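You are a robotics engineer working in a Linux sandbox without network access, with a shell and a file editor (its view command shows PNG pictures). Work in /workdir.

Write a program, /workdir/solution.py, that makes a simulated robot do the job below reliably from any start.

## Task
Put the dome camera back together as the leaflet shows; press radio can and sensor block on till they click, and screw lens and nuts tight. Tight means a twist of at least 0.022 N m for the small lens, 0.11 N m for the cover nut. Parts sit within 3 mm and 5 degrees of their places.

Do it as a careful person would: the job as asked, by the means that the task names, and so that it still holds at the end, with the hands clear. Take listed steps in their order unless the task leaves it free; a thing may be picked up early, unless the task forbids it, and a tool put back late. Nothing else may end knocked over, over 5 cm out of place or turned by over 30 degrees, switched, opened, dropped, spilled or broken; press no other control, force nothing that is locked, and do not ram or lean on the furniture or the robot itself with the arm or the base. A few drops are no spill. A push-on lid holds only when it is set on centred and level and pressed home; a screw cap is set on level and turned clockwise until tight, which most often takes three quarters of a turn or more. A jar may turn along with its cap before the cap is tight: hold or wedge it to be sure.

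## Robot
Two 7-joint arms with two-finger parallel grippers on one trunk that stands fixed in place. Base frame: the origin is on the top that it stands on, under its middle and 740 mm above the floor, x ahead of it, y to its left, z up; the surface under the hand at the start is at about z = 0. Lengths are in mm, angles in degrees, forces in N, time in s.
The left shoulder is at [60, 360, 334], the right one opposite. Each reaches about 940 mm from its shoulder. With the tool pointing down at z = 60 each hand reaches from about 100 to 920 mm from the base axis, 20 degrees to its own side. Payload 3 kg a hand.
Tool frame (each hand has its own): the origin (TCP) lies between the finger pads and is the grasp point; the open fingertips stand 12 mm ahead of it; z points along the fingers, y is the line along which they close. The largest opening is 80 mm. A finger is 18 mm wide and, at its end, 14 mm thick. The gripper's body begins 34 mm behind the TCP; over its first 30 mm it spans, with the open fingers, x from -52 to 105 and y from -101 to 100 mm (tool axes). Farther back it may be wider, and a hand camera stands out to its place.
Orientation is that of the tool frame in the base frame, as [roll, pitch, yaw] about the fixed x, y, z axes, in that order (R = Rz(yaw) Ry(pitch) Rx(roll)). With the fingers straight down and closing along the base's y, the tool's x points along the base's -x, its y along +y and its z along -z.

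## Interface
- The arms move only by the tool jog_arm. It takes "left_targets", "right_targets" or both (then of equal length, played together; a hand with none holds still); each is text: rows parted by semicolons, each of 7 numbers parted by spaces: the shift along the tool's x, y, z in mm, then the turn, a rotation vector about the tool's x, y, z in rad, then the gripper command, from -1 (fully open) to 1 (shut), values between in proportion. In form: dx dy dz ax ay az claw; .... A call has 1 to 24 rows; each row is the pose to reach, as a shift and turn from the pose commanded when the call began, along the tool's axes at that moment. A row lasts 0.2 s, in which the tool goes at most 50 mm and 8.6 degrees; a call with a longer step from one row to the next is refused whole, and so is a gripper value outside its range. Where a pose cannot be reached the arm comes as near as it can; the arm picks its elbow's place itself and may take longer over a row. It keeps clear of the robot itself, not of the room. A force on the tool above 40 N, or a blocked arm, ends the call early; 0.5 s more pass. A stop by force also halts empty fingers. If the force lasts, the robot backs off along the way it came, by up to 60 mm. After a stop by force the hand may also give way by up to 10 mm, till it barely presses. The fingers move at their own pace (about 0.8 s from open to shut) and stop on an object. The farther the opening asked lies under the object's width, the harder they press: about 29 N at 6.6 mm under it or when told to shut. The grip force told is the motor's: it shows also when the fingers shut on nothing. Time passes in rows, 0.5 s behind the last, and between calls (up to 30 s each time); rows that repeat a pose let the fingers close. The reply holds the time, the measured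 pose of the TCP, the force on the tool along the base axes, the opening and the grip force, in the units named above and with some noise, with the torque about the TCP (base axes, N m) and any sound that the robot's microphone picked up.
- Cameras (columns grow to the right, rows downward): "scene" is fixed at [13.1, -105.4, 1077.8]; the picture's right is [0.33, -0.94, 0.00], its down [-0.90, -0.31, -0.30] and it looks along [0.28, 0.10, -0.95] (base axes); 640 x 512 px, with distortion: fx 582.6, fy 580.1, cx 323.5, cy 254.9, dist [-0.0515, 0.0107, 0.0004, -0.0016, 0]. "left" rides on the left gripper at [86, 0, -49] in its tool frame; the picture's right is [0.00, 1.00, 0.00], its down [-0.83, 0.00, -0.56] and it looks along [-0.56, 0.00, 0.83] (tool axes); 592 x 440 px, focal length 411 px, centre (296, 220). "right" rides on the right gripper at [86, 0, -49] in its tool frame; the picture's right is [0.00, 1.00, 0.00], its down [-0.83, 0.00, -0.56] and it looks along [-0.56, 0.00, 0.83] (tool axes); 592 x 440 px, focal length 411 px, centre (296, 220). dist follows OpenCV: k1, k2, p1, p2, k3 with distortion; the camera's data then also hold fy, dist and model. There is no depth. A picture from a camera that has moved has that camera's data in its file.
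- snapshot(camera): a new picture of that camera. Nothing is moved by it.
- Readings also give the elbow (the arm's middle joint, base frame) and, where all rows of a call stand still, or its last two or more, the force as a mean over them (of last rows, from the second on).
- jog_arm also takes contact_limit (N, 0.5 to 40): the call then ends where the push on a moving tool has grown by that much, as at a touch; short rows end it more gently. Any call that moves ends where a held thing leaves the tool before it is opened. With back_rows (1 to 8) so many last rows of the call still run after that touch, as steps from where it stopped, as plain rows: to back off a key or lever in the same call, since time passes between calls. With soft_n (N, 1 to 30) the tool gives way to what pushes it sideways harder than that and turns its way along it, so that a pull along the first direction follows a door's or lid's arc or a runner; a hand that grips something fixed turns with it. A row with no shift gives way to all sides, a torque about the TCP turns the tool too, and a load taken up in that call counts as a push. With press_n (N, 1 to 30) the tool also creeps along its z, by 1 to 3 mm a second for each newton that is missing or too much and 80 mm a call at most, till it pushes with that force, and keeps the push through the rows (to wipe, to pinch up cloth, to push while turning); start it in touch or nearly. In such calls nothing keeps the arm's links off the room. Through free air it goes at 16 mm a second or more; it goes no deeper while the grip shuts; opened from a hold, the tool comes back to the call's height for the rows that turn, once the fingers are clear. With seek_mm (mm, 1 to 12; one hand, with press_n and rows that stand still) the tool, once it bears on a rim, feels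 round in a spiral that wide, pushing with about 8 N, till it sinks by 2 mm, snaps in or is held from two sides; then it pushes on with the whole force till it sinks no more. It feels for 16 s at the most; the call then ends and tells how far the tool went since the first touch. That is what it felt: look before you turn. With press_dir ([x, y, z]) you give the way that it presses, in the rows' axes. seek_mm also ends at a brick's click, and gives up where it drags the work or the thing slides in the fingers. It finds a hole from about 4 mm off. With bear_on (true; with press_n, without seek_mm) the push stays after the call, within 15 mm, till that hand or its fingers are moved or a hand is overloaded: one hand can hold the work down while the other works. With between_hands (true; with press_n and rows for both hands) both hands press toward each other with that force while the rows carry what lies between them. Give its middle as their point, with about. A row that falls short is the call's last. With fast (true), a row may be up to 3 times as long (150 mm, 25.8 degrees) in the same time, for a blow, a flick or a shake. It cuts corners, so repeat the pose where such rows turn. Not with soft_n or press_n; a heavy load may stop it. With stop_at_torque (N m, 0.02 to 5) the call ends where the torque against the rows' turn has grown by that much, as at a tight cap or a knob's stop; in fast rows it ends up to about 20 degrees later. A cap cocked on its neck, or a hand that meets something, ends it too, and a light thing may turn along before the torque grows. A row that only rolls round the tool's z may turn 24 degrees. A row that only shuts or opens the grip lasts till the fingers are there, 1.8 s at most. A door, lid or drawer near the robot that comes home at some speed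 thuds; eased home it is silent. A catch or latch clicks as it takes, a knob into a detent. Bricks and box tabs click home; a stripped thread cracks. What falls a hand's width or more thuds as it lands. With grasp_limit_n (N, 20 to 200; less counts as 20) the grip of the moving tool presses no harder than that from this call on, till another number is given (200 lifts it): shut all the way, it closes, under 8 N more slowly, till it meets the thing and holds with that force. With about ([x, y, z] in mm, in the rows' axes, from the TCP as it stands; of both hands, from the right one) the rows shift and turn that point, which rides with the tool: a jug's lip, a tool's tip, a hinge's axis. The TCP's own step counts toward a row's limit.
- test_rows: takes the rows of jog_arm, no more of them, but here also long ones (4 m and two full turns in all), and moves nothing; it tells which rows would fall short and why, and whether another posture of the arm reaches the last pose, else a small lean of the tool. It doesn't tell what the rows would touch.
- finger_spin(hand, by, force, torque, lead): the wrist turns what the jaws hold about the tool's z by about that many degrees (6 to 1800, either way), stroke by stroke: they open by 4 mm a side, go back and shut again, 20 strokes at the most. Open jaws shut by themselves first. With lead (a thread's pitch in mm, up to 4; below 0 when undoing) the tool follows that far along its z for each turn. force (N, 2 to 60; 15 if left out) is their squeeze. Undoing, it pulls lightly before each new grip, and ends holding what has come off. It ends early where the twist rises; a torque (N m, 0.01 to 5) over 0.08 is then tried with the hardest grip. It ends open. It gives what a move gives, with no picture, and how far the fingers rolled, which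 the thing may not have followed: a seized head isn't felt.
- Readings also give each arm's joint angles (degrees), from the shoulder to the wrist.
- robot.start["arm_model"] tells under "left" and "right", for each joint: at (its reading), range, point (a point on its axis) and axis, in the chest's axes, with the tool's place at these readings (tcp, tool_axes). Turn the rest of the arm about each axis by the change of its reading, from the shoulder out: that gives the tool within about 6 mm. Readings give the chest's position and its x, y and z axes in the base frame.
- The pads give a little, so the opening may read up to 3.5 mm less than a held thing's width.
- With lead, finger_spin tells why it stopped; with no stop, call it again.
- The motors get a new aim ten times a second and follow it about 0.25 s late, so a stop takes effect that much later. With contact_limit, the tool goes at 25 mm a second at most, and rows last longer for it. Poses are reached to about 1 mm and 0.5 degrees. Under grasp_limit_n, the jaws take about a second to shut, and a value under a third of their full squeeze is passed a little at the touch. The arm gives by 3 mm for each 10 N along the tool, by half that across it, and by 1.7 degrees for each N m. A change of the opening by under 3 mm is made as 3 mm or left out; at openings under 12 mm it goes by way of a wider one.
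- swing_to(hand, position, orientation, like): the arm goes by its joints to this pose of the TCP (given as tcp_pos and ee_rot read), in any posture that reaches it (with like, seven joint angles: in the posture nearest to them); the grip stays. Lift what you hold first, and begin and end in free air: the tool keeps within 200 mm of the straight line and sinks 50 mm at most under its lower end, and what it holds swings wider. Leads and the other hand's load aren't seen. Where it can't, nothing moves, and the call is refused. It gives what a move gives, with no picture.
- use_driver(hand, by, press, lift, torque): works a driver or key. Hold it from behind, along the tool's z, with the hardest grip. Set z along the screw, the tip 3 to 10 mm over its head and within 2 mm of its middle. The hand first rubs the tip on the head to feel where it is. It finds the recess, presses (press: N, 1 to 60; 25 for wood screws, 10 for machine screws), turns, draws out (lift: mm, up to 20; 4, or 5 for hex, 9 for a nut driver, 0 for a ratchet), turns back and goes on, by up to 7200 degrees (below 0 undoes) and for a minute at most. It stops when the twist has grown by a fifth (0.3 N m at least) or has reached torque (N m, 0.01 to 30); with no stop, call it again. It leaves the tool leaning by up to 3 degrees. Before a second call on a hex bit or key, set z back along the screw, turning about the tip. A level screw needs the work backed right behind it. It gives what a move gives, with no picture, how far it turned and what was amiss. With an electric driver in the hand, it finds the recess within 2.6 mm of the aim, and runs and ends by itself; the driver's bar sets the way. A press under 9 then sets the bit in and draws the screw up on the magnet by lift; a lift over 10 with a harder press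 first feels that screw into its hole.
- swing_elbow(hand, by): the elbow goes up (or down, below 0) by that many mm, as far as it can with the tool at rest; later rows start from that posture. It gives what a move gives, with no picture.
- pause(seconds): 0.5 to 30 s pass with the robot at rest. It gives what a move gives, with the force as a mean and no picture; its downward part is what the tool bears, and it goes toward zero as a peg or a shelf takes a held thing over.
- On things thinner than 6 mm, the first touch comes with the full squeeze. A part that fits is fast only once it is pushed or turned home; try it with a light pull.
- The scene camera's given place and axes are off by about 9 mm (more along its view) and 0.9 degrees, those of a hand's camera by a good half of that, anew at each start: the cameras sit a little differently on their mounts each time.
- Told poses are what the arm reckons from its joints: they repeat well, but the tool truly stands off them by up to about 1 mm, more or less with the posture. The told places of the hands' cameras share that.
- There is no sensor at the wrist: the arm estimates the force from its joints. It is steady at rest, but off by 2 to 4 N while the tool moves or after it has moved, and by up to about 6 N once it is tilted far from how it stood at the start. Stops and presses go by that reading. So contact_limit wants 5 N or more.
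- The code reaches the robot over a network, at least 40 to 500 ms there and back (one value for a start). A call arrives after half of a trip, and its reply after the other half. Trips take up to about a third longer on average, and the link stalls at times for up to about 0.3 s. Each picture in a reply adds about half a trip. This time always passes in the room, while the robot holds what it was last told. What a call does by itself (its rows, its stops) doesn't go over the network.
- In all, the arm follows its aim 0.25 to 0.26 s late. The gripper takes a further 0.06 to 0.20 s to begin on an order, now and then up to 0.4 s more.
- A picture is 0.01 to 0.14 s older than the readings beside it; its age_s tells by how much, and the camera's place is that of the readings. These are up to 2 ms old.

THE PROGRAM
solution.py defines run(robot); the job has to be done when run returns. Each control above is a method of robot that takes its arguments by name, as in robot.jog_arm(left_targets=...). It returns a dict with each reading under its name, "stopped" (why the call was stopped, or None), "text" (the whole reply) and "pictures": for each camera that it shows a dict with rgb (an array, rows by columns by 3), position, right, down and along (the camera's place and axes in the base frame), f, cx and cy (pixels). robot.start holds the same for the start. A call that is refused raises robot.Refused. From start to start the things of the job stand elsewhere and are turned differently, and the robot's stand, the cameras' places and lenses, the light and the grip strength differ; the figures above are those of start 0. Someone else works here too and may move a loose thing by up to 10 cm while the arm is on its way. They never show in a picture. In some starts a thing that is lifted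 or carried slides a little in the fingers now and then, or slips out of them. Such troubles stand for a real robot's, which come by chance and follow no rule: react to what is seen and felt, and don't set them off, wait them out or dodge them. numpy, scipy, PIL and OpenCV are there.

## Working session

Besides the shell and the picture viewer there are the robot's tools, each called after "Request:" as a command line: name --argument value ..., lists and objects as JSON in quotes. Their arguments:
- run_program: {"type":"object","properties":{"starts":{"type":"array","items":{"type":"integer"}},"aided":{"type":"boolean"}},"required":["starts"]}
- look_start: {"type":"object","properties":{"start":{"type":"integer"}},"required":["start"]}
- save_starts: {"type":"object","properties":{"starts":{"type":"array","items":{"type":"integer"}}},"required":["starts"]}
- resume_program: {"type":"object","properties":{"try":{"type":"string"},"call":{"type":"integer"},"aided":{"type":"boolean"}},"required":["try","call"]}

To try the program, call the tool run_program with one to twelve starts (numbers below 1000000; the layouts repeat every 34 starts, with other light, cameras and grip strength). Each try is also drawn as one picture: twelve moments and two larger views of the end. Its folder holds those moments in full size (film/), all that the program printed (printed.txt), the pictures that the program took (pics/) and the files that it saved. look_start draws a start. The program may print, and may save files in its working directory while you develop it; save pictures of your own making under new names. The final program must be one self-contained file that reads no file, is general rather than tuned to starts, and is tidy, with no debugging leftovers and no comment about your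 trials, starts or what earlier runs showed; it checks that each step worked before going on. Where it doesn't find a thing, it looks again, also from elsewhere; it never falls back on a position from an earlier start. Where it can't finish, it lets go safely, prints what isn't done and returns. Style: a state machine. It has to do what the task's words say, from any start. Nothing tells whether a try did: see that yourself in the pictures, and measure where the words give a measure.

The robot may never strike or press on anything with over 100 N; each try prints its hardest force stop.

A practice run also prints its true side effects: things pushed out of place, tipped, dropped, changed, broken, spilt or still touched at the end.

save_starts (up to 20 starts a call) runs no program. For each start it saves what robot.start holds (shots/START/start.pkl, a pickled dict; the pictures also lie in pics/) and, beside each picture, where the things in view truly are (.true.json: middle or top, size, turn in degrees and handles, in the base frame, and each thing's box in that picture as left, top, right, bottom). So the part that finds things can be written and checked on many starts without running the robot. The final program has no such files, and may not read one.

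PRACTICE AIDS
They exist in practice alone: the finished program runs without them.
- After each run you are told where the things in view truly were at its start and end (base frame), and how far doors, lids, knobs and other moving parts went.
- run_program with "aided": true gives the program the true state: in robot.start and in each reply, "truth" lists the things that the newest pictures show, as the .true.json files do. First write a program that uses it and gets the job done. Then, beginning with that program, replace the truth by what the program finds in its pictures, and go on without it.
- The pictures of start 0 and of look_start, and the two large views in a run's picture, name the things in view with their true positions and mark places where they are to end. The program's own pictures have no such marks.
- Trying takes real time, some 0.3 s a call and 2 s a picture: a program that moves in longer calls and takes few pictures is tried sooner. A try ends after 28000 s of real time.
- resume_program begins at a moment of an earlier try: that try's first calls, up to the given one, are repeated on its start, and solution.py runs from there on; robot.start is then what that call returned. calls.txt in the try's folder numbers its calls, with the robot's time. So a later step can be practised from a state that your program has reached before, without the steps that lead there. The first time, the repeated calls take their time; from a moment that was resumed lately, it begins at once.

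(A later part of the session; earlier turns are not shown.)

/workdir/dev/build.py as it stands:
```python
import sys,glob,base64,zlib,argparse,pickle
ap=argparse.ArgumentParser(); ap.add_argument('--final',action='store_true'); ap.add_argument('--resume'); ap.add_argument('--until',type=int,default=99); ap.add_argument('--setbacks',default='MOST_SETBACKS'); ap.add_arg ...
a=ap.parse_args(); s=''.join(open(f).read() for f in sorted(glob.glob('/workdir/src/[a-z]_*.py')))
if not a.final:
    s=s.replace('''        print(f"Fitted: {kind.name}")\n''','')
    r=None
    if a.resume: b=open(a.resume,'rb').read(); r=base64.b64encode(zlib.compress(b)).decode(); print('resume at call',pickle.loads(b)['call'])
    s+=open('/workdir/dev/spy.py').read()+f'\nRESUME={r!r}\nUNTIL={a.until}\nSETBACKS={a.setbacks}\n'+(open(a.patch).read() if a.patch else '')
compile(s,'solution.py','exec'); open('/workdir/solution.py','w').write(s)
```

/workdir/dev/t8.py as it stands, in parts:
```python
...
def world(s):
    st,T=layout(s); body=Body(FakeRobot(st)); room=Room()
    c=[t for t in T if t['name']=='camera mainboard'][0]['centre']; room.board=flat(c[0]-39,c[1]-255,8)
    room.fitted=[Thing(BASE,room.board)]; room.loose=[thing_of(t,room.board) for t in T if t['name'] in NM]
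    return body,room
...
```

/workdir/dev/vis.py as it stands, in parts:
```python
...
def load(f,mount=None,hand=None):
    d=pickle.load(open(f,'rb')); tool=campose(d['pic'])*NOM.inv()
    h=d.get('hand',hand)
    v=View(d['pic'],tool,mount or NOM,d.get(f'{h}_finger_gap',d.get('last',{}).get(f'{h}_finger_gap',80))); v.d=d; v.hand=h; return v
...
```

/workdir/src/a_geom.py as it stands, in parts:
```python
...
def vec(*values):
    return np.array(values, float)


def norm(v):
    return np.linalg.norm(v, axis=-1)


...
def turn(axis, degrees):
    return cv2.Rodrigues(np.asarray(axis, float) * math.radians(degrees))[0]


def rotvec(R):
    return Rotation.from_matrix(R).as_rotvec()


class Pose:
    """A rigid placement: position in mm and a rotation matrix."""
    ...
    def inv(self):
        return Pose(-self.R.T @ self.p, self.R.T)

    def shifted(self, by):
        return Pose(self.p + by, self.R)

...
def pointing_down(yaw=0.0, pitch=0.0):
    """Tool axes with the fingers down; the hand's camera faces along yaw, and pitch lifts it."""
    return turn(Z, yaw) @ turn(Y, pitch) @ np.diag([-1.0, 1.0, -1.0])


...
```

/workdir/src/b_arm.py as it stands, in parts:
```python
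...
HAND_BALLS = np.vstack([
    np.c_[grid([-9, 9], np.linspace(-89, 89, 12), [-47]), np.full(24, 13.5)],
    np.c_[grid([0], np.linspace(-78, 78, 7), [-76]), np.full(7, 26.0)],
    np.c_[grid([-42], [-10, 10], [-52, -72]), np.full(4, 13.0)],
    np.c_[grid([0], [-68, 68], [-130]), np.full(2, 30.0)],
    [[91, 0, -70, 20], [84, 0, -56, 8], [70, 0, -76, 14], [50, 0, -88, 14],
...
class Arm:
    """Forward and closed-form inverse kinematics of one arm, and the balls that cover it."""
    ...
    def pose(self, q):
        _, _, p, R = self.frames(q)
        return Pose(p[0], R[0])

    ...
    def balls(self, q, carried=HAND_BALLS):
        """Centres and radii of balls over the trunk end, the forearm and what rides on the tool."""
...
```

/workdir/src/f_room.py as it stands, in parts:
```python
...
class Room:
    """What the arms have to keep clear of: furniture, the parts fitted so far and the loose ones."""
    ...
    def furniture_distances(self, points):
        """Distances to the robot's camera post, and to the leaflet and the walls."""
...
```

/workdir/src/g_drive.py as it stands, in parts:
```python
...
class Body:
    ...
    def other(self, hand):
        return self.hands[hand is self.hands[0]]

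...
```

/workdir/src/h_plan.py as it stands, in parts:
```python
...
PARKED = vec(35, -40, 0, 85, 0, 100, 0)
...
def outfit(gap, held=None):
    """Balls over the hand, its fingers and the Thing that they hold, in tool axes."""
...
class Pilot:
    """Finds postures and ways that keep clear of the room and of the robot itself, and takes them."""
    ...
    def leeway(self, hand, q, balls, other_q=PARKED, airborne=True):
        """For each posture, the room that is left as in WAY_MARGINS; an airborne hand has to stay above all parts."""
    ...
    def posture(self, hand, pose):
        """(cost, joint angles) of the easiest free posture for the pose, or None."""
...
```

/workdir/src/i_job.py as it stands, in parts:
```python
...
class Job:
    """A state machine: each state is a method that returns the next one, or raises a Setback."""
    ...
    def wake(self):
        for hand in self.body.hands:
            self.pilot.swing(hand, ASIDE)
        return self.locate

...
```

```bash
cd /workdir/dev; cat t8.py | head -40; grep -h "meet the robot" ../runs/02[0-8]*/log.txt | sed 's/F\[.*g[0-9]/ g/' | cut -c1-110 | awk '{print $4,$5,$6,$7,$8,$9,$10,$11,$12}' | sort | uniq | head -30; ls ../runs | grep -n 021
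```

```text
from vis import *
import json,os
from t7 import NM
class FakeRobot:
    Refused=Exception
    def __init__(s,st): s.start=st
def layout(s):
    st=pickle.load(open(f'../shots/{s}/start.pkl','rb')); T={}
    for f in glob.glob(f'../shots/{s}/**/*.true.json',recursive=True):
        d=json.load(open(f)); d=d if isinstance(d,list) else d.get('things',d)
        for t in d: T[t['name'],tuple(t['centre'])]=t
    return st,list(T.values())
def thing_of(t,board):
    K=NM[t['name']]; yaw=t['yaw']+{POWER:180,COVER:90,DESICCANT:90}.get(K,0)
    if K is MAINBOARD: yaw=-90
    c=np.array(t['centre']); R=turn(Z,yaw)
    if t['tilt']:
        l=board.inv()(c); out=-X if l[0]<-80 and abs(l[1])<390 else (Y*np.sign(l[1]) if abs(l[1])>380 else X)
        R=turn(np.cross(Z,out),t['tilt'])@R
    th=Thing(K,K.resting(R,c,t['foot_top_z'][0]+(3 if K is POWER and t['tilt'] else 0)))
    if t['tilt']>80: th=Thing(K,K.resting(R,c,0 if c[2]<K.height/2+6 and board.inv()(c)[0]<-110 else 8))
    if K is MAINBOARD: th.pose=th.pose.shifted(vec(0,9,0))
    return th
def world(s):
    st,T=layout(s); body=Body(FakeRobot(st)); room=Room()
    c=[t for t in T if t['name']=='camera mainboard'][0]['centre']; room.board=flat(c[0]-39,c[1]-255,8)
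    room.fitted=[Thing(BASE,room.board)]; room.loose=[thing_of(t,room.board) for t in T if t['name'] in NM]
    return body,room
if __name__=='__main__':
  for s in map(int,sys.argv[1:]):
    try: body,room=world(s)
    except IndexError: print(s,'no mainboard'); continue
    P=Pilot(body,room); o=''; t0=time.time()
    for step in STEPS:
        host=[t for t in room.fitted if t.kind is step.host][0]; goal=host.pose*step.place
        th=[t for t in room.loose if t.kind is step.kind]
        if th:
            p=Grasps(P,room.imagined([th[0]]),goal,[]).plan(th[0],body.hands,180)
            if not p: o+=f' [{step.kind.name} NONE {th[0].middle.round()} t{th[0].pose.tilt:.0f}]'
            elif p.direct: o+=' '+p.hand.name[0]+'%.0f'%p.cost
l p[ 123. -155.3 40.2] r[180.0, 0.0, -103.8] g0.4/0.1
l p[ 127.8 -182.5 70.2] r[-179.9, -12.0, 27.0] g9.9/0.1
l p[ 128.9 -193.8 40.4] r[180.0, -12.0, 110.2] g0.3/0.0
l p[ 139.9 -182.1 31.8] r[179.8, -0.1, -142.4] g0.3/0.0
l p[ 145.1 -172.2 40.4] r[-180.0, -24.0, -18.9] g0.4/0.1
l p[ 149.3 -201.6 41.2] r[180.0, 0.1, -171.9] g0.3/0.1
l p[ 155.4 -183.5 42.7] r[-179.9, 0.1, -144.4] g0.4/0.0
l p[ 157.7 -146.5 31.4] r[179.7, -36.1, 20.2] g9.9/0.0
l p[ 178.1 -231.3 54.2] r[-180.0, 0.2, 1.8] g9.9/0.0
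l p[ 180.9 -183.1 31.9] r[-179.9, 0.1, -123.2] g0.4/0.0
l p[ 185.2 -195.7 42.4] r[179.9, 12.2, -73.2] g9.9/0.1
l p[ 185.4 -197.1 39.3] r[180.0, 0.1, -48.4] g0.3/0.1
l p[ 190.8 -207.4 80.2] r[-179.8, 0.1, 115.6] g9.9/0.0
l p[ 207. -238.6 80.1] r[180.0, -0.1, -173.4] g9.9/0.1
l p[ 212.7 -254.3 39.7] r[-179.8, 0.2, -94.3] g0.4/0.1
l p[ 215.1 -242.2 40.4] r[-179.9, -0.1, -83.6] g9.9/0.1
l p[ 215.2 -285.2 41.9] r[179.8, -24.0, 144.4] g0.4/0.1
l p[ 227.6 -202.9 39.8] r[179.8, -36.0, -7.0] g0.3/0.0
l p[ 235.2 -329. 40.2] r[-180.0, 0.0, -39.3] g0.4/0.1
l p[ 241.1 -336.4 69.8] r[179.9, -0.2, -139.8] g0.4/0.1
l p[ 241.5 -260.7 39.8] r[179.9, -35.8, -55.1] g0.4/0.0
l p[ 242.2 -267.7 50.3] r[-179.9, -12.2, -27.8] g0.4/0.1
l p[ 254.8 -316.1 41.7] r[-180.0, -0.1, 123.8] g9.9/0.0
l p[ 261.8 -334. 62.4] r[179.9, 0.2, 85.3] g0.4/0.1
l p[ 262.8 -324.9 42. ] r[179.9, -24.0, -76.8]
l p[ 272.7 -409.3 42.2] r[179.8, -23.9, -72.4] g0.4/0.0
l p[ 280.2 -312.7 62.1] r[-179.6, -36.1, -51.8] g8.2/0.0
l p[ 82.3 -173.6 83. ] r[-179.9, -12.0, -86.8]
l p[ 83.6 148.6 79.4] r[-179.9, 12.1, 153.8] g0.3/0.0
l p[ 89.4 207.5 32. ] r[180.0, 0.5, -83.5]
38:021_start1
39:021_start14
40:021_start22
41:021_start9
```

```bash
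cd /workdir/dev; cat > t49.py <<'EOF'
from t8 import *
rows=[]
for f in sorted(glob.glob('../runs/02[12]_start*/self.pkl')):
    model,cp,ca,D=pickle.load(open(f,'rb'))
    chest=Pose(cp,np.array(ca).T); arms={n:Arm(model[n],chest) for n in ('left','right')}
    for name,own,q,oq,gap,why in D:
        if not own: rows.append((arms[name],arms['right' if name=='left' else 'left'],q,oq,gap,why,name))
def gaps(a,o,q,oq,gap):
    c,r=a.balls(q,outfit(gap)); d,s=o.balls(oq); G=norm(c[0][:,None]-d[0][None])-r[:,None]-s; G[:10]=999
    i,j=np.unravel_index(G.argmin(),G.shape); post=Room().furniture_distances(c[0])[0]-r; post[:7]=999
    return round(G.min()),i,j,'post',round(post.min()),post.argmin()
if __name__=='__main__':
  out=[]
  for a,o,q,oq,gap,why,name in rows:
    if 'body' in why: out.append((gaps(a,o,q,oq,gap),name,a.pose(q).p.round(),why[-40:]))
  for x in sorted(out,key=lambda x:x[0][0])[::2]: print(*x)
  print('free',sorted(gaps(a,o,q,oq,gap)[0] for a,o,q,oq,gap,why,name in rows if not why)[:20])
  for s,name,p,r in ((26,'left',(178.1,-231.3,54.2),(180,0.2,1.8)),(13,'right',(159.3,262.1,102.2),(179.7,29.3,-11.3)),(13,'right',(159.2,263.7,110.6),(179.8,29.6,-12))):
    body,room=world(s); P=Pilot(body,room); h=body.hands[name=='right']; pose=Pose(p,Rotation.from_euler('xyz',r,degrees=True).as_matrix())
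    c,q=P.posture(h,pose); print(s,round(c),q.round(),gaps(h.arm,body.other(h).arm,q,PARKED,30),P.leeway(h,q,outfit(30),airborne=False))
EOF
python3 t49.py
```

```text
(0, np.int64(22), np.int64(6), 'post', 42, np.int64(14)) left [ 235. -330.   41.] s body; short by 7.0 mm and 0.0 degrees)
(12, np.int64(22), np.int64(6), 'post', 80, np.int64(14)) left [ 242. -337.   71.] s body; short by 4.0 mm and 0.0 degrees)
(16, np.int64(21), np.int64(7), 'post', -2, np.int64(16)) right [238. 262.  69.] s body; short by 6.0 mm and 0.0 degrees)
(22, np.int64(67), np.int64(6), 'post', 119, np.int64(20)) right [171. 226.  33.] s body; short by 4.0 mm and 0.0 degrees)
(27, np.int64(22), np.int64(5), 'post', 102, np.int64(16)) right [263. 383.  40.] s body; short by 7.0 mm and 0.0 degrees)
(29, np.int64(22), np.int64(6), 'post', 80, np.int64(14)) left [ 253. -317.   41.] s body; short by 3.0 mm and 0.0 degrees)
(30, np.int64(21), np.int64(7), 'post', 1, np.int64(16)) right [243. 250.  43.] s body; short by 6.0 mm and 0.0 degrees)
(33, np.int64(22), np.int64(6), 'post', 91, np.int64(14)) left [ 217. -285.   43.] s body; short by 5.0 mm and 0.0 degrees)
(36, np.int64(21), np.int64(7), 'post', 0, np.int64(17)) right [213. 223.  33.] s body; short by 5.0 mm and 0.0 degrees)
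(39, np.int64(59), np.int64(4), 'post', 31, np.int64(16)) right [271. 323.  53.] s body; short by 3.0 mm and 0.0 degrees)
(40, np.int64(48), np.int64(2), 'post', -2, np.int64(16)) right [244. 258.  39.]  body; short by 10.0 mm and 0.0 degrees)
(41, np.int64(36), np.int64(2), 'post', 34, np.int64(35)) right [ 89. 158.  41.] s body; short by 3.0 mm and 0.0 degrees)
(42, np.int64(59), np.int64(5), 'post', 46, np.int64(16)) right [230. 227.  71.] s body; short by 4.0 mm and 0.0 degrees)
(42, np.int64(54), np.int64(2), 'post', 132, np.int64(22)) left [ 262. -326.   41.] s body; short by 5.0 mm and 0.0 degrees)
(42, np.int64(59), np.int64(4), 'post', 38, np.int64(22)) right [157. 164.  32.] s body; short by 4.0 mm and 0.0 degrees)
(42, np.int64(61), np.int64(2), 'post', 88, np.int64(35)) left [ 181. -184.   33.] s body; short by 8.0 mm and 0.0 degrees)
(42, np.int64(35), np.int64(2), 'post', 86, np.int64(16)) right [213. 272.  53.] s body; short by 3.0 mm and 0.0 degrees)
(43, np.int64(61), np.int64(3), 'post', 89, np.int64(22)) right [174. 228.  40.] s body; short by 7.0 mm and 0.0 degrees)
(43, np.int64(61), np.int64(2), 'post', -10, np.int64(17)) left [ 139. -182.   33.] s body; short by 7.0 mm and 0.0 degrees)
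(43, np.int64(47), np.int64(1), 'post', 171, np.int64(61)) right [188. 230.  33.] s body; short by 4.0 mm and 0.0 degrees)
(44, np.int64(47), np.int64(3), 'post', 119, np.int64(36)) right [166. 194.  70.] s body; short by 7.0 mm and 0.0 degrees)
(44, np.int64(48), np.int64(3), 'post', 25, np.int64(19)) right [179. 190.  40.] s body; short by 3.0 mm and 0.0 degrees)
(44, np.int64(61), np.int64(2), 'post', 75, np.int64(16)) right [237. 238.  40.] s body; short by 8.0 mm and 0.0 degrees)
(44, np.int64(47), np.int64(2), 'post', 96, np.int64(20)) left [ 185. -197.   40.] s body; short by 9.0 mm and 0.0 degrees)
(44, np.int64(54), np.int64(3), 'post', 154, np.int64(16)) right [234. 247.  43.] s body; short by 3.0 mm and 0.0 degrees)
(45, np.int64(54), np.int64(2), 'post', 75, np.int64(16)) right [202. 208.  32.] s body; short by 4.0 mm and 0.0 degrees)
(45, np.int64(61), np.int64(2), 'post', 16, np.int64(17)) right [185. 204.  32.] s body; short by 8.0 mm and 0.0 degrees)
(46, np.int64(47), np.int64(2), 'post', 147, np.int64(22)) left [ 214. -243.   40.] s body; short by 5.0 mm and 0.0 degrees)
(48, np.int64(47), np.int64(2), 'post', 154, np.int64(22)) left [ 213. -255.   41.] s body; short by 4.0 mm and 0.0 degrees)
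(48, np.int64(24), np.int64(1), 'post', 30, np.int64(19)) right [129. 187.  32.] s body; short by 6.0 mm and 0.0 degrees)
free [2, 3, 3, 7, 15, 15, 16, 17, 20, 20, 22, 22, 27, 27, 29, 30, 31, 31, 32, 32]
26 122 [  78.   34.    0.  115.   -0.   31. -100.] (45, np.int64(54), np.int64(3), 'post', 100, np.int64(20)) [[100.23 267.4  141.31   4.82 210.86]]
13 133 [ 35.  45.  43. 108.   0.  42. -98.] (52, np.int64(55), np.int64(4), 'post', 153, np.int64(35)) [[153.09 226.47 169.36  11.59 224.52]]
13 135 [ 34.  44.  44. 108.   0.  42. -97.] (51, np.int64(55), np.int64(4), 'post', 156, np.int64(35)) [[156.23 225.9  176.47  11.38 224.25]]
```

```bash
cd /workdir/dev; cat > t50.py <<'EOF'
from t8 import *
rows=[]
for f in sorted(glob.glob('../runs/02[123]_start*/self.pkl')):
    model,cp,ca,D=pickle.load(open(f,'rb'))
    chest=Pose(cp,np.array(ca).T); arms={n:Arm(model[n],chest) for n in ('left','right')}
    for name,own,q,oq,gap,why in D:
        rows.append((arms[name].pose(q),own,why,name,arms[name],arms['right' if name=='left' else 'left'],q,oq,gap))
U=np.array([turn(Z,a)@X for a in range(360)])[:,:2]
def hull(pose,balls):
    c=pose(balls[:,:3])[:,:2]; out=[]
    for y in (-360,360): out.append((((c-(60,y))@U.T-balls[:,3:]).min(0)).max()-60)
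    return min(out)
def plain(pose,balls):
    c=pose(balls[:,:3])[:,:2]; d=np.minimum(norm(c-(60,360)),norm(c-(60,-360)))-balls[:,3]-60; return d.min(),d.argmin()
def dirn(pose):
    y=360*np.sign(pose.p[1]); return (pose.inv()(vec(60,y,pose.p[2]+60))).round()
B=HAND_BALLS
extra=[(Pose(p,Rotation.from_euler('xyz',r,degrees=True).as_matrix()),0,'body','x') for p,r in (((178.1,-231.3,54.2),(180,0.2,1.8)),((159.3,262.1,102.2),(179.7,29.3,-11.3)),((159.2,263.7,110.6),(179.8,29.6,-12)))]
S=[];F=[]
for row in rows+extra:
    pose,own,why,name=row[:4]
    d,i=plain(pose,outfit(30)); rec=(round(d),int(i),round(hull(pose,B[:35])),round(hull(pose,B[:41])),own,dirn(pose),round(pose.p[2]),round(180-pose.tilt))
    (S if 'body' in why else F if not why else []).append(rec)
print('stops'); 
for r in sorted(S,key=lambda r:r[0]):
    if r[0]<58: print(*r,end=' | ')
print('\nfree')
for r in sorted(F,key=lambda r:r[2])[:14]: print(*r,end=' | ')
EOF
python3 t50.py
```

```text
stops
21 43 45 41 0 [-145.   67.  -92.] 33 12 | 21 43 49 49 1 [-160.   26.  -95.] 43 12 | 22 35 31 22 1 [-106. -129.  -84.] 41 12 | 28 30 28 28 1 [-106.  120.  -60.] 40 0 | 29 35 39 29 0 [-118. -122.  -86.] 41 12 | 31 36 49 31 1 [ -83.  167. -134.] 41 36 | 31 36 47 31 1 [-110.  145. -113.] 41 24 | 32 30 32 32 1 [-34. 192. -80.] 40 24 | 32 36 42 32 1 [ -86.  170. -103.] 23 24 | 33 43 70 41 1 [-120.  132. -161.] 52 36 | 33 36 52 33 0 [ -90.  163. -139.] 32 36 | 34 0 34 34 1 [ -65. -181.  -60.] 22 0 | 34 32 34 34 1 [-149.  -11.  -61.] 22 1 | 34 36 37 34 1 [-55. 187. -90.] 39 24 | 34 23 34 30 1 [101. 144. -60.] 21 0 | 34 37 111 34 0 [193.  32. -21.] 82 12 | 34 37 61 29 1 [145. 101. -60.] 62 0 | 35 36 50 35 1 [ -76.  177. -129.] 70 36 | 35 0 35 35 1 [ -74. -176.  -61.] 22 0 | 35 36 43 34 1 [114. 139. -86.] 42 12 | 35 24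 35 35 1 [ -11. -199.  -60.] 40 0 | 35 30 35 35 1 [ -9. 198. -60.] 41 0 | 36 36 41 36 1 [ 94. 164. -81.] 22 12 | 36 35 42 36 1 [ 101. -158.  -82.] 23 12 | 37 24 37 37 1 [ -31. -198.  -68.] 40 12 | 37 37 109 37 1 [195.  53. -60.] 32 0 | 37 36 47 37 0 [-124.  127.  -88.] 69 12 | 37 23 37 27 1 [113. 128. -60.] 70 0 | 38 12 38 31 1 [ 108. -139.  -60.] 40 0 | 38 37 103 38 1 [189.  66. -60.] 70 0 | 38 35 48 38 1 [ -61. -189. -119.] 70 36 | 38 37 69 35 0 [154. 100. -59.] 71 0 | 39 37 111 39 1 [184.   8.  15.] 21 24 | 39 36 44 39 1 [ 94. 168. -82.] 40 12 | 39 33 39 39 1 [-154.   18.  -60.] 62 0 | 39 35 47 39 1 [ -57. -192. -114.] 41 36 | 39 37 114 39 1 [200.  47. -61.] 23 0 | 39 12 39 30 1 [ 111. -135.  -60.] 43 0 | 39 36 56 39 0 [ -83.  177. -134.] 41 36 | 39 35 47 39 0 [ -79. -182. -100.] 53 24 | 39 24 39 39 0 [ -37. -198.  -69.] 40 12 | 40 35 48 40 0 [ -57. -192. -116.] 70 36 | 40 35 48 40 0 [ -79. -183. -101.] 71 24 | 40 30 40 40 1 [ 49. 195. -72.] 70 12 | 40 36 61 40 1 [ -95.  167. -143.] 22 36 | 40 24 40 40 0 [  -9. -204.  -80.] 39 36 | 40 12 40 39 1 [  96. -149.   -5.] 42 36 | 40 37 99 40 1 [159.  -1.  41.] 50 36 | 40 35 51 40 1 [ -66. -189. -123.] 43 36 | 40 12 40 39 0 [ 101. -152.  -21.] 43 24 | 40 30 40 40 1 [ -7. 204. -64.] 71 12 | 40 24 40 40 0 [  -7. -204.  -68.] 52 24 | 41 30 41 41 1 [ 25. 203. -67.] 22 12 | 41 35 42 41 1 [  74. -183.  -77.] 62 12 | 41 33 41 41 1 [-156.   11.  -59.] 31 0 | 41 12 41 41 0 [  72. -185.  -60.] 41 0 | 41 12 41 41 0 [  31. -201.  -61.] 41 0 | 41 34 40 40 1 [-142.   65.  -60.] 63 0 | 41 23 41 40 1 [ 97. 162. -60.] 33 0 | 41 30 41 41 0 [  5. 205. -63.] 41 24 | 42 37 99 42 1 [158.  24.  41.] 40 36 | 42 37 127 42 1 [213.  -5. -59.] 70 0 | 42 30 42 42 1 [  8. 206. -60.] 70 0 | 42 24 42 42 1 [ -26. -204.  -67.] 81 12 | 42 30 42 42 1 [-55. 194.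 -73.] 70 12 | 42 32 42 42 0 [-157.  -10.  -60.] 41 0 | 42 34 42 42 1 [-155.   30.  -61.] 31 1 | 42 24 41 41 1 [-118. -127.  -60.] 40 0 | 42 37 112 42 1 [184.  17.  17.] 49 24 | 42 24 42 42 1 [  12. -205.  -60.] 69 0 | 42 37 123 42 1 [ 208.    9. -106.] 41 12 | 42 30 42 42 0 [ 13. 205. -60.] 41 24 | 42 36 63 42 0 [ -98.  167. -145.] 31 36 | 42 35 52 42 0 [ -92. -176. -108.] 32 24 | 42 33 42 42 1 [-157.   23.  -60.] 71 0 | 42 23 42 42 1 [ 39. 201. -60.] 71 0 | 42 30 42 42 1 [ 25. 204. -59.] 22 0 | 42 37 75 40 1 [ 160. -101.  -60.] 70 0 | 42 24 42 42 1 [ -22. -204.  -89.] 40 36 | 42 12 42 32 1 [ 117. -130.  -59.] 41 0 | 42 0 42 42 0 [ -41. -199.  -60.] 64 0 | 42 37 127 42 0 [213.   4. -60.] 33 0 | 42 37 125 42 0 [212.  14. -61.] 32 0 | 42 11 42 42 0 [-115.  134.  -61.] 53 0 | 42 36 55 42 1 [-106.  164. -112.] 33 24 | 42 12 42 37 0 [ 110. -145.  -60.] 41 0 | 42 23 42 42 0 [ 93. 167. -24.] 33 24 | 43 37 89 43 1 [150. -55.  35.] 40 36 | 43 23 43 43 1 [ 68. 190. -60.] 41 0 | 43 12 43 41 1 [ 103. -158.  -60.] 70 0 | 43 36 49 43 0 [-103.  166.  -84.] 49 12 | 43 37 67 39 0 [ 148. -105.  -29.] 40 12 | 43 24 43 43 0 [ -50. -198.  -71.] 40 12 | 43 37 118 43 1 [204.  50. -60.] 42 0 | 43 33 43 43 1 [-154.   42.  -59.] 71 0 | 43 37 99 43 1 [ 184.   76. -100.] 23 12 | 43 11 43 43 1 [-115.  138.  -60.] 22 0 | 43 37 127 43 0 [213.  13. -60.] 41 0 | 43 11 43 43 0 [-117.  134.  -60.] 41 0 | 43 23 43 43 0 [ 16. 206. -62.] 40 36 | 43 36 44 31 1 [120. 127. -61.] 63 0 | 43 24 43 43 1 [   2. -207.  -61.] 43 12 | 43 37 118 43 1 [205.  48. -60.] 41 0 | 43 37 102 43 1 [161.   9.  42.] 40 36 | 43 37 87 43 0 [172. -93. -60.] 33 0 | 43 23 43 43 0 [ 39. 202. -60.] 40 0 | 43 11 43 43 0 [-61. 194. -59.] 80 0 | 44 23 44 44 1 [ 67. 192. -60.] 42 0 | 44 37 100 44 1 [186.  80. -60.] 80 0 | 44 11 44 44 1 [-32.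 204. -60.] 70 0 | 44 36 50 44 0 [-78. 188. -99.] 42 24 | 44 23 44 44 0 [ 77. 186. -46.] 70 12 | 44 37 89 44 0 [175. -91. -60.] 42 0 | 44 12 44 43 1 [ 101. -162.  -60.] 40 0 | 44 11 44 44 1 [-39. 202. -60.] 82 0 | 44 0 44 44 0 [ -80. -183.  -59.] 80 0 | 44 37 76 42 0 [ 160. -103.  -60.] 79 0 | 44 0 44 44 0 [ -77. -184.  -60.] 32 0 | 44 37 128 44 0 [214.  17. -60.] 40 0 | 44 36 68 44 1 [-108.  156. -152.] 50 36 | 44 23 44 44 1 [ 68. 190. -61.] 70 0 | 44 37 84 44 1 [169.  97. -61.] 32 0 | 44 0 44 44 1 [ -74. -187.  -60.] 71 0 | 44 0 44 44 1 [ -62. -194.  -60.] 43 0 | 44 37 116 44 1 [202. -55. -60.] 61 1 | 44 12 44 44 1 [  36. -203.  -60.] 71 0 | 44 23 44 44 0 [ 19. 206. -58.] 41 24 | 44 30 44 44 0 [-21. 206. -60.] 43 0 | 44 37 125 44 0 [211.  33. -60.] 43 0 | 45 23 45 45 1 [ 85. 180. -59.] 43 0 | 45 37 97 45 1 [ 182.  -81. -101.] 52 12 | 45 37 120 45 1 [ 205.  -40. -104.] 40 12 | 45 23 45 45 1 [ 46. 201. -60.] 40 0 | 45 11 45 45 1 [-60. 195. -60.] 31 0 | 45 37 50 32 1 [130. 119. -60.] 32 0 | 45 37 94 45 0 [180. -87. -60.] 42 0 | 45 30 45 45 0 [ 24. 207. -61.] 32 0 | 45 11 45 45 1 [-37. 204. -60.] 22 0 | 45 35 46 45 1 [  72. -190.  -78.] 42 12 | 45 23 45 45 1 [ 57. 198. -61.] 42 0 | 45 11 45 45 1 [-82. 182. -60.] 69 0 | 45 23 45 45 0 [ 99. 166. -60.] 40 0 | 45 0 45 45 0 [ -78. -185.  -60.] 32 0 | 45 37 93 45 0 [178.  89. -60.] 32 0 | 45 35 65 45 1 [-100. -168. -146.] 72 36 | 45 37 99 45 1 [159.  32.  41.] 42 36 | 45 36 50 45 1 [104. 166. -85.] 42 12 | 45 0 45 45 1 [ -92. -173.  -60.] 71 0 | 45 11 45 45 1 [-83. 182. -60.] 71 0 | 45 23 44 44 0 [ 29. 205. -60.] 33 0 | 45 30 45 45 0 [-122.  125.  -60.] 54 0 | 46 37 102 46 1 [188.  81. -60.] 22 0 | 46 37 99 46 0 [185. -84. -59.] 69 0 | 46 0 46 46 1 [ -79. -185.  -60.] 40 0 | 46 37 128 46 1 [214.  26. -60.] 40 0 | 46 0 46 46 1 [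 -97. -170.  -60.] 42 0 | 46 35 51 46 1 [-104. -168.  -84.] 69 12 | 46 36 51 46 0 [105. 167. -84.] 42 12 | 46 12 46 46 1 [  74. -189.  -60.] 83 0 | 46 12 46 37 1 [ 119. -137.  -60.] 80 0 | 46 0 46 46 1 [ -60. -197.  -60.] 42 0 | 46 36 53 46 1 [ -54.  200. -116.] 57 37 | 46 35 52 46 1 [-109. -163.  -85.] 43 12 | 46 36 50 46 0 [ -44.  202. -108.] 63 36 | 47 37 103 47 1 [162. -28.  43.] 32 36 | 47 36 55 47 1 [-125.  144.  -88.] 22 12 | 47 37 107 47 1 [193. -76. -60.] 40 0 | 47 30 47 47 1 [-29. 208. -79.] 43 23 | 47 23 47 41 0 [116. 145. -61.] 41 0 | 47 0 47 47 0 [-115. -146.  -61.] 32 1 | 47 36 43 42 1 [-136.   86.  -61.] 71 0 | 48 37 122 48 1 [ 206.  -43. -105.] 69 12 | 48 0 48 48 0 [-119. -140.  -60.] 40 0 | 48 34 44 44 1 [-140.   81.  -61.] 62 0 | 49 37 99 49 0 [185. -89. -60.] 33 0 | 49 35 50 48 1 [ -36. -206. -101.] 51 36 | 50 36 62 50 1 [-107.  174. -113.] 63 24 | 50 43 77 76 1 [-183.   51. -100.] 41 12 | 50 36 54 50 1 [ 99. 178. -83.] 80 12 | 51 36 57 51 1 [-118.  160.  -86.] 71 12 | 51 36 63 51 1 [-106.  176. -113.] 70 24 | 51 36 58 51 1 [-118.  161.  -86.] 73 12 | 51 37 108 51 1 [ 193.   77. -103.] 43 12 | 51 31 48 48 0 [-131.  -77.    4.] 102 29 | 51 31 47 47 0 [-131.  -74.    5.] 111 30 | 52 43 97 76 1 [-170.  113. -141.] 40 24 | 52 43 81 81 1 [-193.  -10. -103.] 62 12 | 53 43 109 91 1 [-188.  -89. -150.] 42 24 | 54 35 64 51 1 [ 135. -142.  -90.] 41 12 | 57 37 86 54 1 [ 168. -110.  -97.] 33 12 | 
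free
36 36 39 36 1 [-56. 189. -91.] 39 24 | 42 33 42 42 0 [-154.   37.  -60.] 33 0 | 42 12 42 31 1 [ 117. -130.  -59.] 41 0 | 42 30 42 42 0 [  6. 206. -63.] 41 24 | 42 12 42 37 0 [ 110. -144.  -60.] 42 0 | 43 36 43 29 0 [121. 123. -60.] 50 0 | 43 23 43 43 0 [ 19. 206. -57.] 41 24 | 44 12 44 42 1 [ 104. -158.  -61.] 70 0 | 44 12 44 44 0 [  32. -205.  -61.] 40 0 | 18 43 45 44 1 [-153.  -42.  -94.] 41 12 | 42 37 45 28 0 [ 125. -115.  -35.] 51 12 | 46 34 46 46 0 [-152.   55.  -60.] 71 0 | 46 12 46 40 1 [ 113. -146.  -60.] 39 0 | 46 24 46 46 0 [  -9. -210.  -81.] 39 36 | 
```

```bash
cd /workdir/dev; grep -n "def pointing_down" -A8 ../src/a_geom.py; cat p_rows.py | head -30; cat > p_col.py <<'EOF'

def run(robot):
    _N['model'] = robot.start['arm_model']; J = _N['job'] = Job(robot); J.wake(); P = J.pilot; D = []
    hand = J.body.hands[0]; S = hand.arm.shoulder * (1, 1, 0); shown = 0
    for az in (-20, -80):
      u = turn(Z, az) @ X
      for gap in (30, 60) if az == -20 else (30,):
        for pitch in (-35, -24, 0, 36, 54, 65, 80) if gap == 30 else (-35, 54, 80):
          for rel in range(-60, 61, 15) if pitch else range(-180, 180, 15):
            for yaw in (az + rel, az + rel + 180):
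                R = pointing_down(yaw, pitch)
                if R[:, 2] @ u <= 1e-6: break
            far = Pose(S + 270 * u + 25 * Z, R); near = Pose(S + 70 * u + 25 * Z, R)
            now = hand.pose
            rows = [now.inv() * p for p in (Pose(S + 400 * u + 250 * Z, pointing_down(az + 180)), far.shifted(100 * Z), far, near)]
            text = "; ".join(" ".join(f"{v:.4f}" for v in (*s.p, *rotvec(s.R), 1 - 2 * gap / 80)) for s in rows)
            try: r = robot.test_rows(left_targets=text)
            except robot.Refused as e: print(e); continue
            if shown < 3: print(r['text'][:500]); shown += 1
            D.append((az, gap, pitch, rel, far.p, R, near.p, r['text']))
    pickle.dump(D, open('col.pkl', 'wb')); print(len(D))
EOF
python3 build.py --patch p_col.py
```

```text
86:def pointing_down(yaw=0.0, pitch=0.0):
87-    """Tool axes with the fingers down; the hand's camera faces along yaw, and pitch lifts it."""
88-    return turn(Z, yaw) @ turn(Y, pitch) @ np.diag([-1.0, 1.0, -1.0])
89-
90-
91-def grid(xs, ys, zs):
92-    return np.stack(np.meshgrid(xs, ys, zs, indexing="ij"), -1).reshape(-1, 3).astype(float)
def run(robot):
    _N['model'] = robot.start['arm_model']; J = _N['job'] = Job(robot); J.wake(); J.locate(); P = J.pilot
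    rng = np.random.default_rng(5+int(abs(J.room.board.p[1])*100)+int(abs(robot.start['right_tcp_pos'][0]*10))); D = []
    def row(step, gap): return " ".join(f"{v:.4f}" for v in (*step.p, *rotvec(step.R), 1 - 2*gap/80))
    if J.room.board.p[1] < -100:
        hand = J.body.hands[0]
        for pitch, roll, gap in ((0,0,25),(-24,0,25),(-30,0,25),(-36,0,25),(-45,0,25),(-60,0,25),(48,0,25),(54,0,25),(60,0,25),(68,0,25),(0,30,25),(-30,14,25),(54,14,25),(0,14,80),(0,14,25)):
            for yaw in (0, 180, 30, -30, 150, -150):
                pose = Pose((470, 430, 140), pointing_down(yaw) @ turn(X, roll) @ turn(Y, pitch)); f = P.posture(hand, pose)
                if f and f[0] < 120: break
            P.travel(hand, f[1]); hand.grip(gap); B = outfit(gap); low = (pose(B[:, :3])[:, 2] - B[:, 3]); k = low.argmin(); z = 140 - low.min()
            hand.move(Pose((470, 430, z + 12), pose.R), 20); why = hand.move(Pose((470, 430, z - 25), pose.R), 1.6, contact_limit=5); hand.settle()
            print(pitch, roll, gap, 'cam z %.0f' % (pose.R[2] @ vec(88, 0, -52)), 'ball', k, 'model %.1f' % z, 'touch %.1f' % hand.pose.p[2], hand.read('wrist_force'), bool(why))
            hand.move(pose, 30)
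    for hand, own in ((1,1),(0,0),(0,1),(1,0)):
      hand = J.body.hands[hand]; S = (hand if own else J.body.other(hand)).arm.shoulder; n = 0
      for k in range(100):
        if n >= 4: break
        az0 = rng.uniform(-10, 90) if own else rng.uniform(40, 90)
        u = turn(Z, az0*-np.sign(S[1])) @ X; cam_in = n % 2; yaw0 = math.degrees(math.atan2(u[1], u[0])) + 180*(not cam_in)
        start = Pose(S*(1,1,0) + u*300 + 150*Z, pointing_down(yaw0, 40 if cam_in else -24)); f = P.posture(hand, start)
        if not f or f[0] > 150 or P.leeway(hand, f[1], outfit(80)).min() < 5: continue
        gap = rng.choice([25, 45])
        try: P.travel(hand, f[1]); hand.grip(gap)
        except Setback as e: continue
        n += 1; here = hand.pose
        for i in range(36):
            az = (az0 + rng.uniform(-20, 20))*-np.sign(S[1]); u = turn(Z, az) @ X
            yaw = az + 180*(not cam_in) + rng.uniform(-60, 60)*rng.uniform()
            pitch = rng.choice([24, 36, 48, 54, 60] if cam_in else [-12, -24, -30, -36])
```

Request:
run_program --starts '[0]' --aided true

```text
start 0: the program ran to its end; ended at 45 s after 185 calls; force stops 0; side effects: none; picture: runs/029_start0/film.png
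truly, at the start (base frame, mm): power board middle [230.0, 241.0, 17.0], turned -82.0 degrees; desiccant block middle [184.0, 299.0, 12.0], turned -134.0 degrees; small loudspeaker middle [429.0, 120.0, 14.0], turned -167.0 degrees; brass spacer middle [302.0, 171.0, 18.0], turned 96.0 degrees; brass spacer middle [167.0, 206.0, 10.0], turned -107.0 degrees; brass spacer middle [211.0, 405.0, 18.0], turned -118.0 degrees; camera mainboard middle [339.0, 300.0, 20.0], turned -90.0 degrees; infrared ring middle [245.0, -90.0, 18.0], turned -90.0 degrees; lens hood middle [323.0, -125.0, 13.0], turned -152.0 degrees; black liner middle [385.0, -100.0, 20.0], turned -90.0 degrees; clear bubble middle [470.0, -100.0, 27.0], turned -90.0 degrees; dome cover middle [419.0, -295.0, 30.0], turned 45.0 degrees; radio can middle [501.0, 24.0, 14.0], turned -3.0 degrees; sensor block middle [487.0, 196.0, 19.0], turned -16.0 degrees; small lens middle [397.0, 387.0, 17.0], turned 159.0 degrees; cover nut middle [127.0, -86.0, 7.0], turned -65.0 degrees
truly, at the end (base frame, mm): power board middle [230.0, 241.0, 17.0], turned -82.0 degrees; desiccant block middle [184.0, 299.0, 12.0], turned -134.0 degrees; small loudspeaker middle [429.0, 120.0, 14.0], turned -167.0 degrees; brass spacer middle [302.0, 171.0, 18.0], turned 96.0 degrees; brass spacer middle [167.0, 206.0, 10.0], turned -107.0 degrees; brass spacer middle [211.0, 405.0, 18.0], turned -118.0 degrees; camera mainboard middle [339.0, 300.0, 20.0], turned -90.0 degrees; infrared ring middle [245.0, -90.0, 18.0], turned -90.0 degrees; lens hood middle [323.0, -125.0, 13.0], turned -152.0 degrees; black liner middle [385.0, -100.0, 20.0], turned -90.0 degrees; clear bubble middle [470.0, -100.0, 27.0], turned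 -90.0 degrees; dome cover middle [419.0, -295.0, 30.0], turned 45.0 degrees; radio can middle [501.0, 24.0, 14.0], turned -3.0 degrees; sensor block middle [487.0, 196.0, 19.0], turned -16.0 degrees; small lens middle [397.0, 387.0, 17.0], turned 159.0 degrees; cover nut middle [127.0, -86.0, 7.0], turned -65.0 degrees
left hand would fall short: row 1, 2, 3, 4 (row 1: the arm would meet the robot's body; short by 62.0 mm and 19.0 degrees; no clear posture reaches the last pose from here)
left hand would fall short: row 1, 2, 4 (row 1: the arm would meet the robot's body; short by 62.0 mm and 19.0 degrees; no clear posture reaches the last pose from here)
left hand would fall short: row 1, 2, 3, 4 (row 1: the arm would meet the robot's body; short by 62.0 mm and 19.0 degrees; no clear posture reaches the last pose from here)
183
```

```bash
cd /workdir/dev; sed -n '30,60p' p_rows.py; ls ../runs/02[23]_*/*.pkl | head; grep -l "rows.pkl" *.py
```

```text
            pitch = rng.choice([24, 36, 48, 54, 60] if cam_in else [-12, -24, -30, -36])
            R = pointing_down(yaw, pitch) @ turn(X, rng.choice([0, 0, 0, 0, 14, -14])); z = rng.choice([14, 22, 30, 70, 110])
            a, b = (Pose(S*(1,1,0) + u*r + z*Z, R) for r in (230, 60))
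            r = robot.test_rows(**{hand.name + '_targets': row(here.inv()*a, gap) + '; ' + row(here.inv()*b, gap)})
            D.append((hand.name, own, gap, hand.q, S, a.p, b.p, R, r['text']))
        pickle.dump((_N['model'], robot.start['chest position'], robot.start['chest axes'], D), open('rows.pkl', 'wb'))
    print(len(D), time.time() - _N['t0'])
../runs/022_start1/rows.pkl
../runs/022_start9/rows.pkl
../runs/023_start1/rows.pkl
../runs/023_start9/rows.pkl
p_rows.py
t37.py
t38.py
t39.py
```

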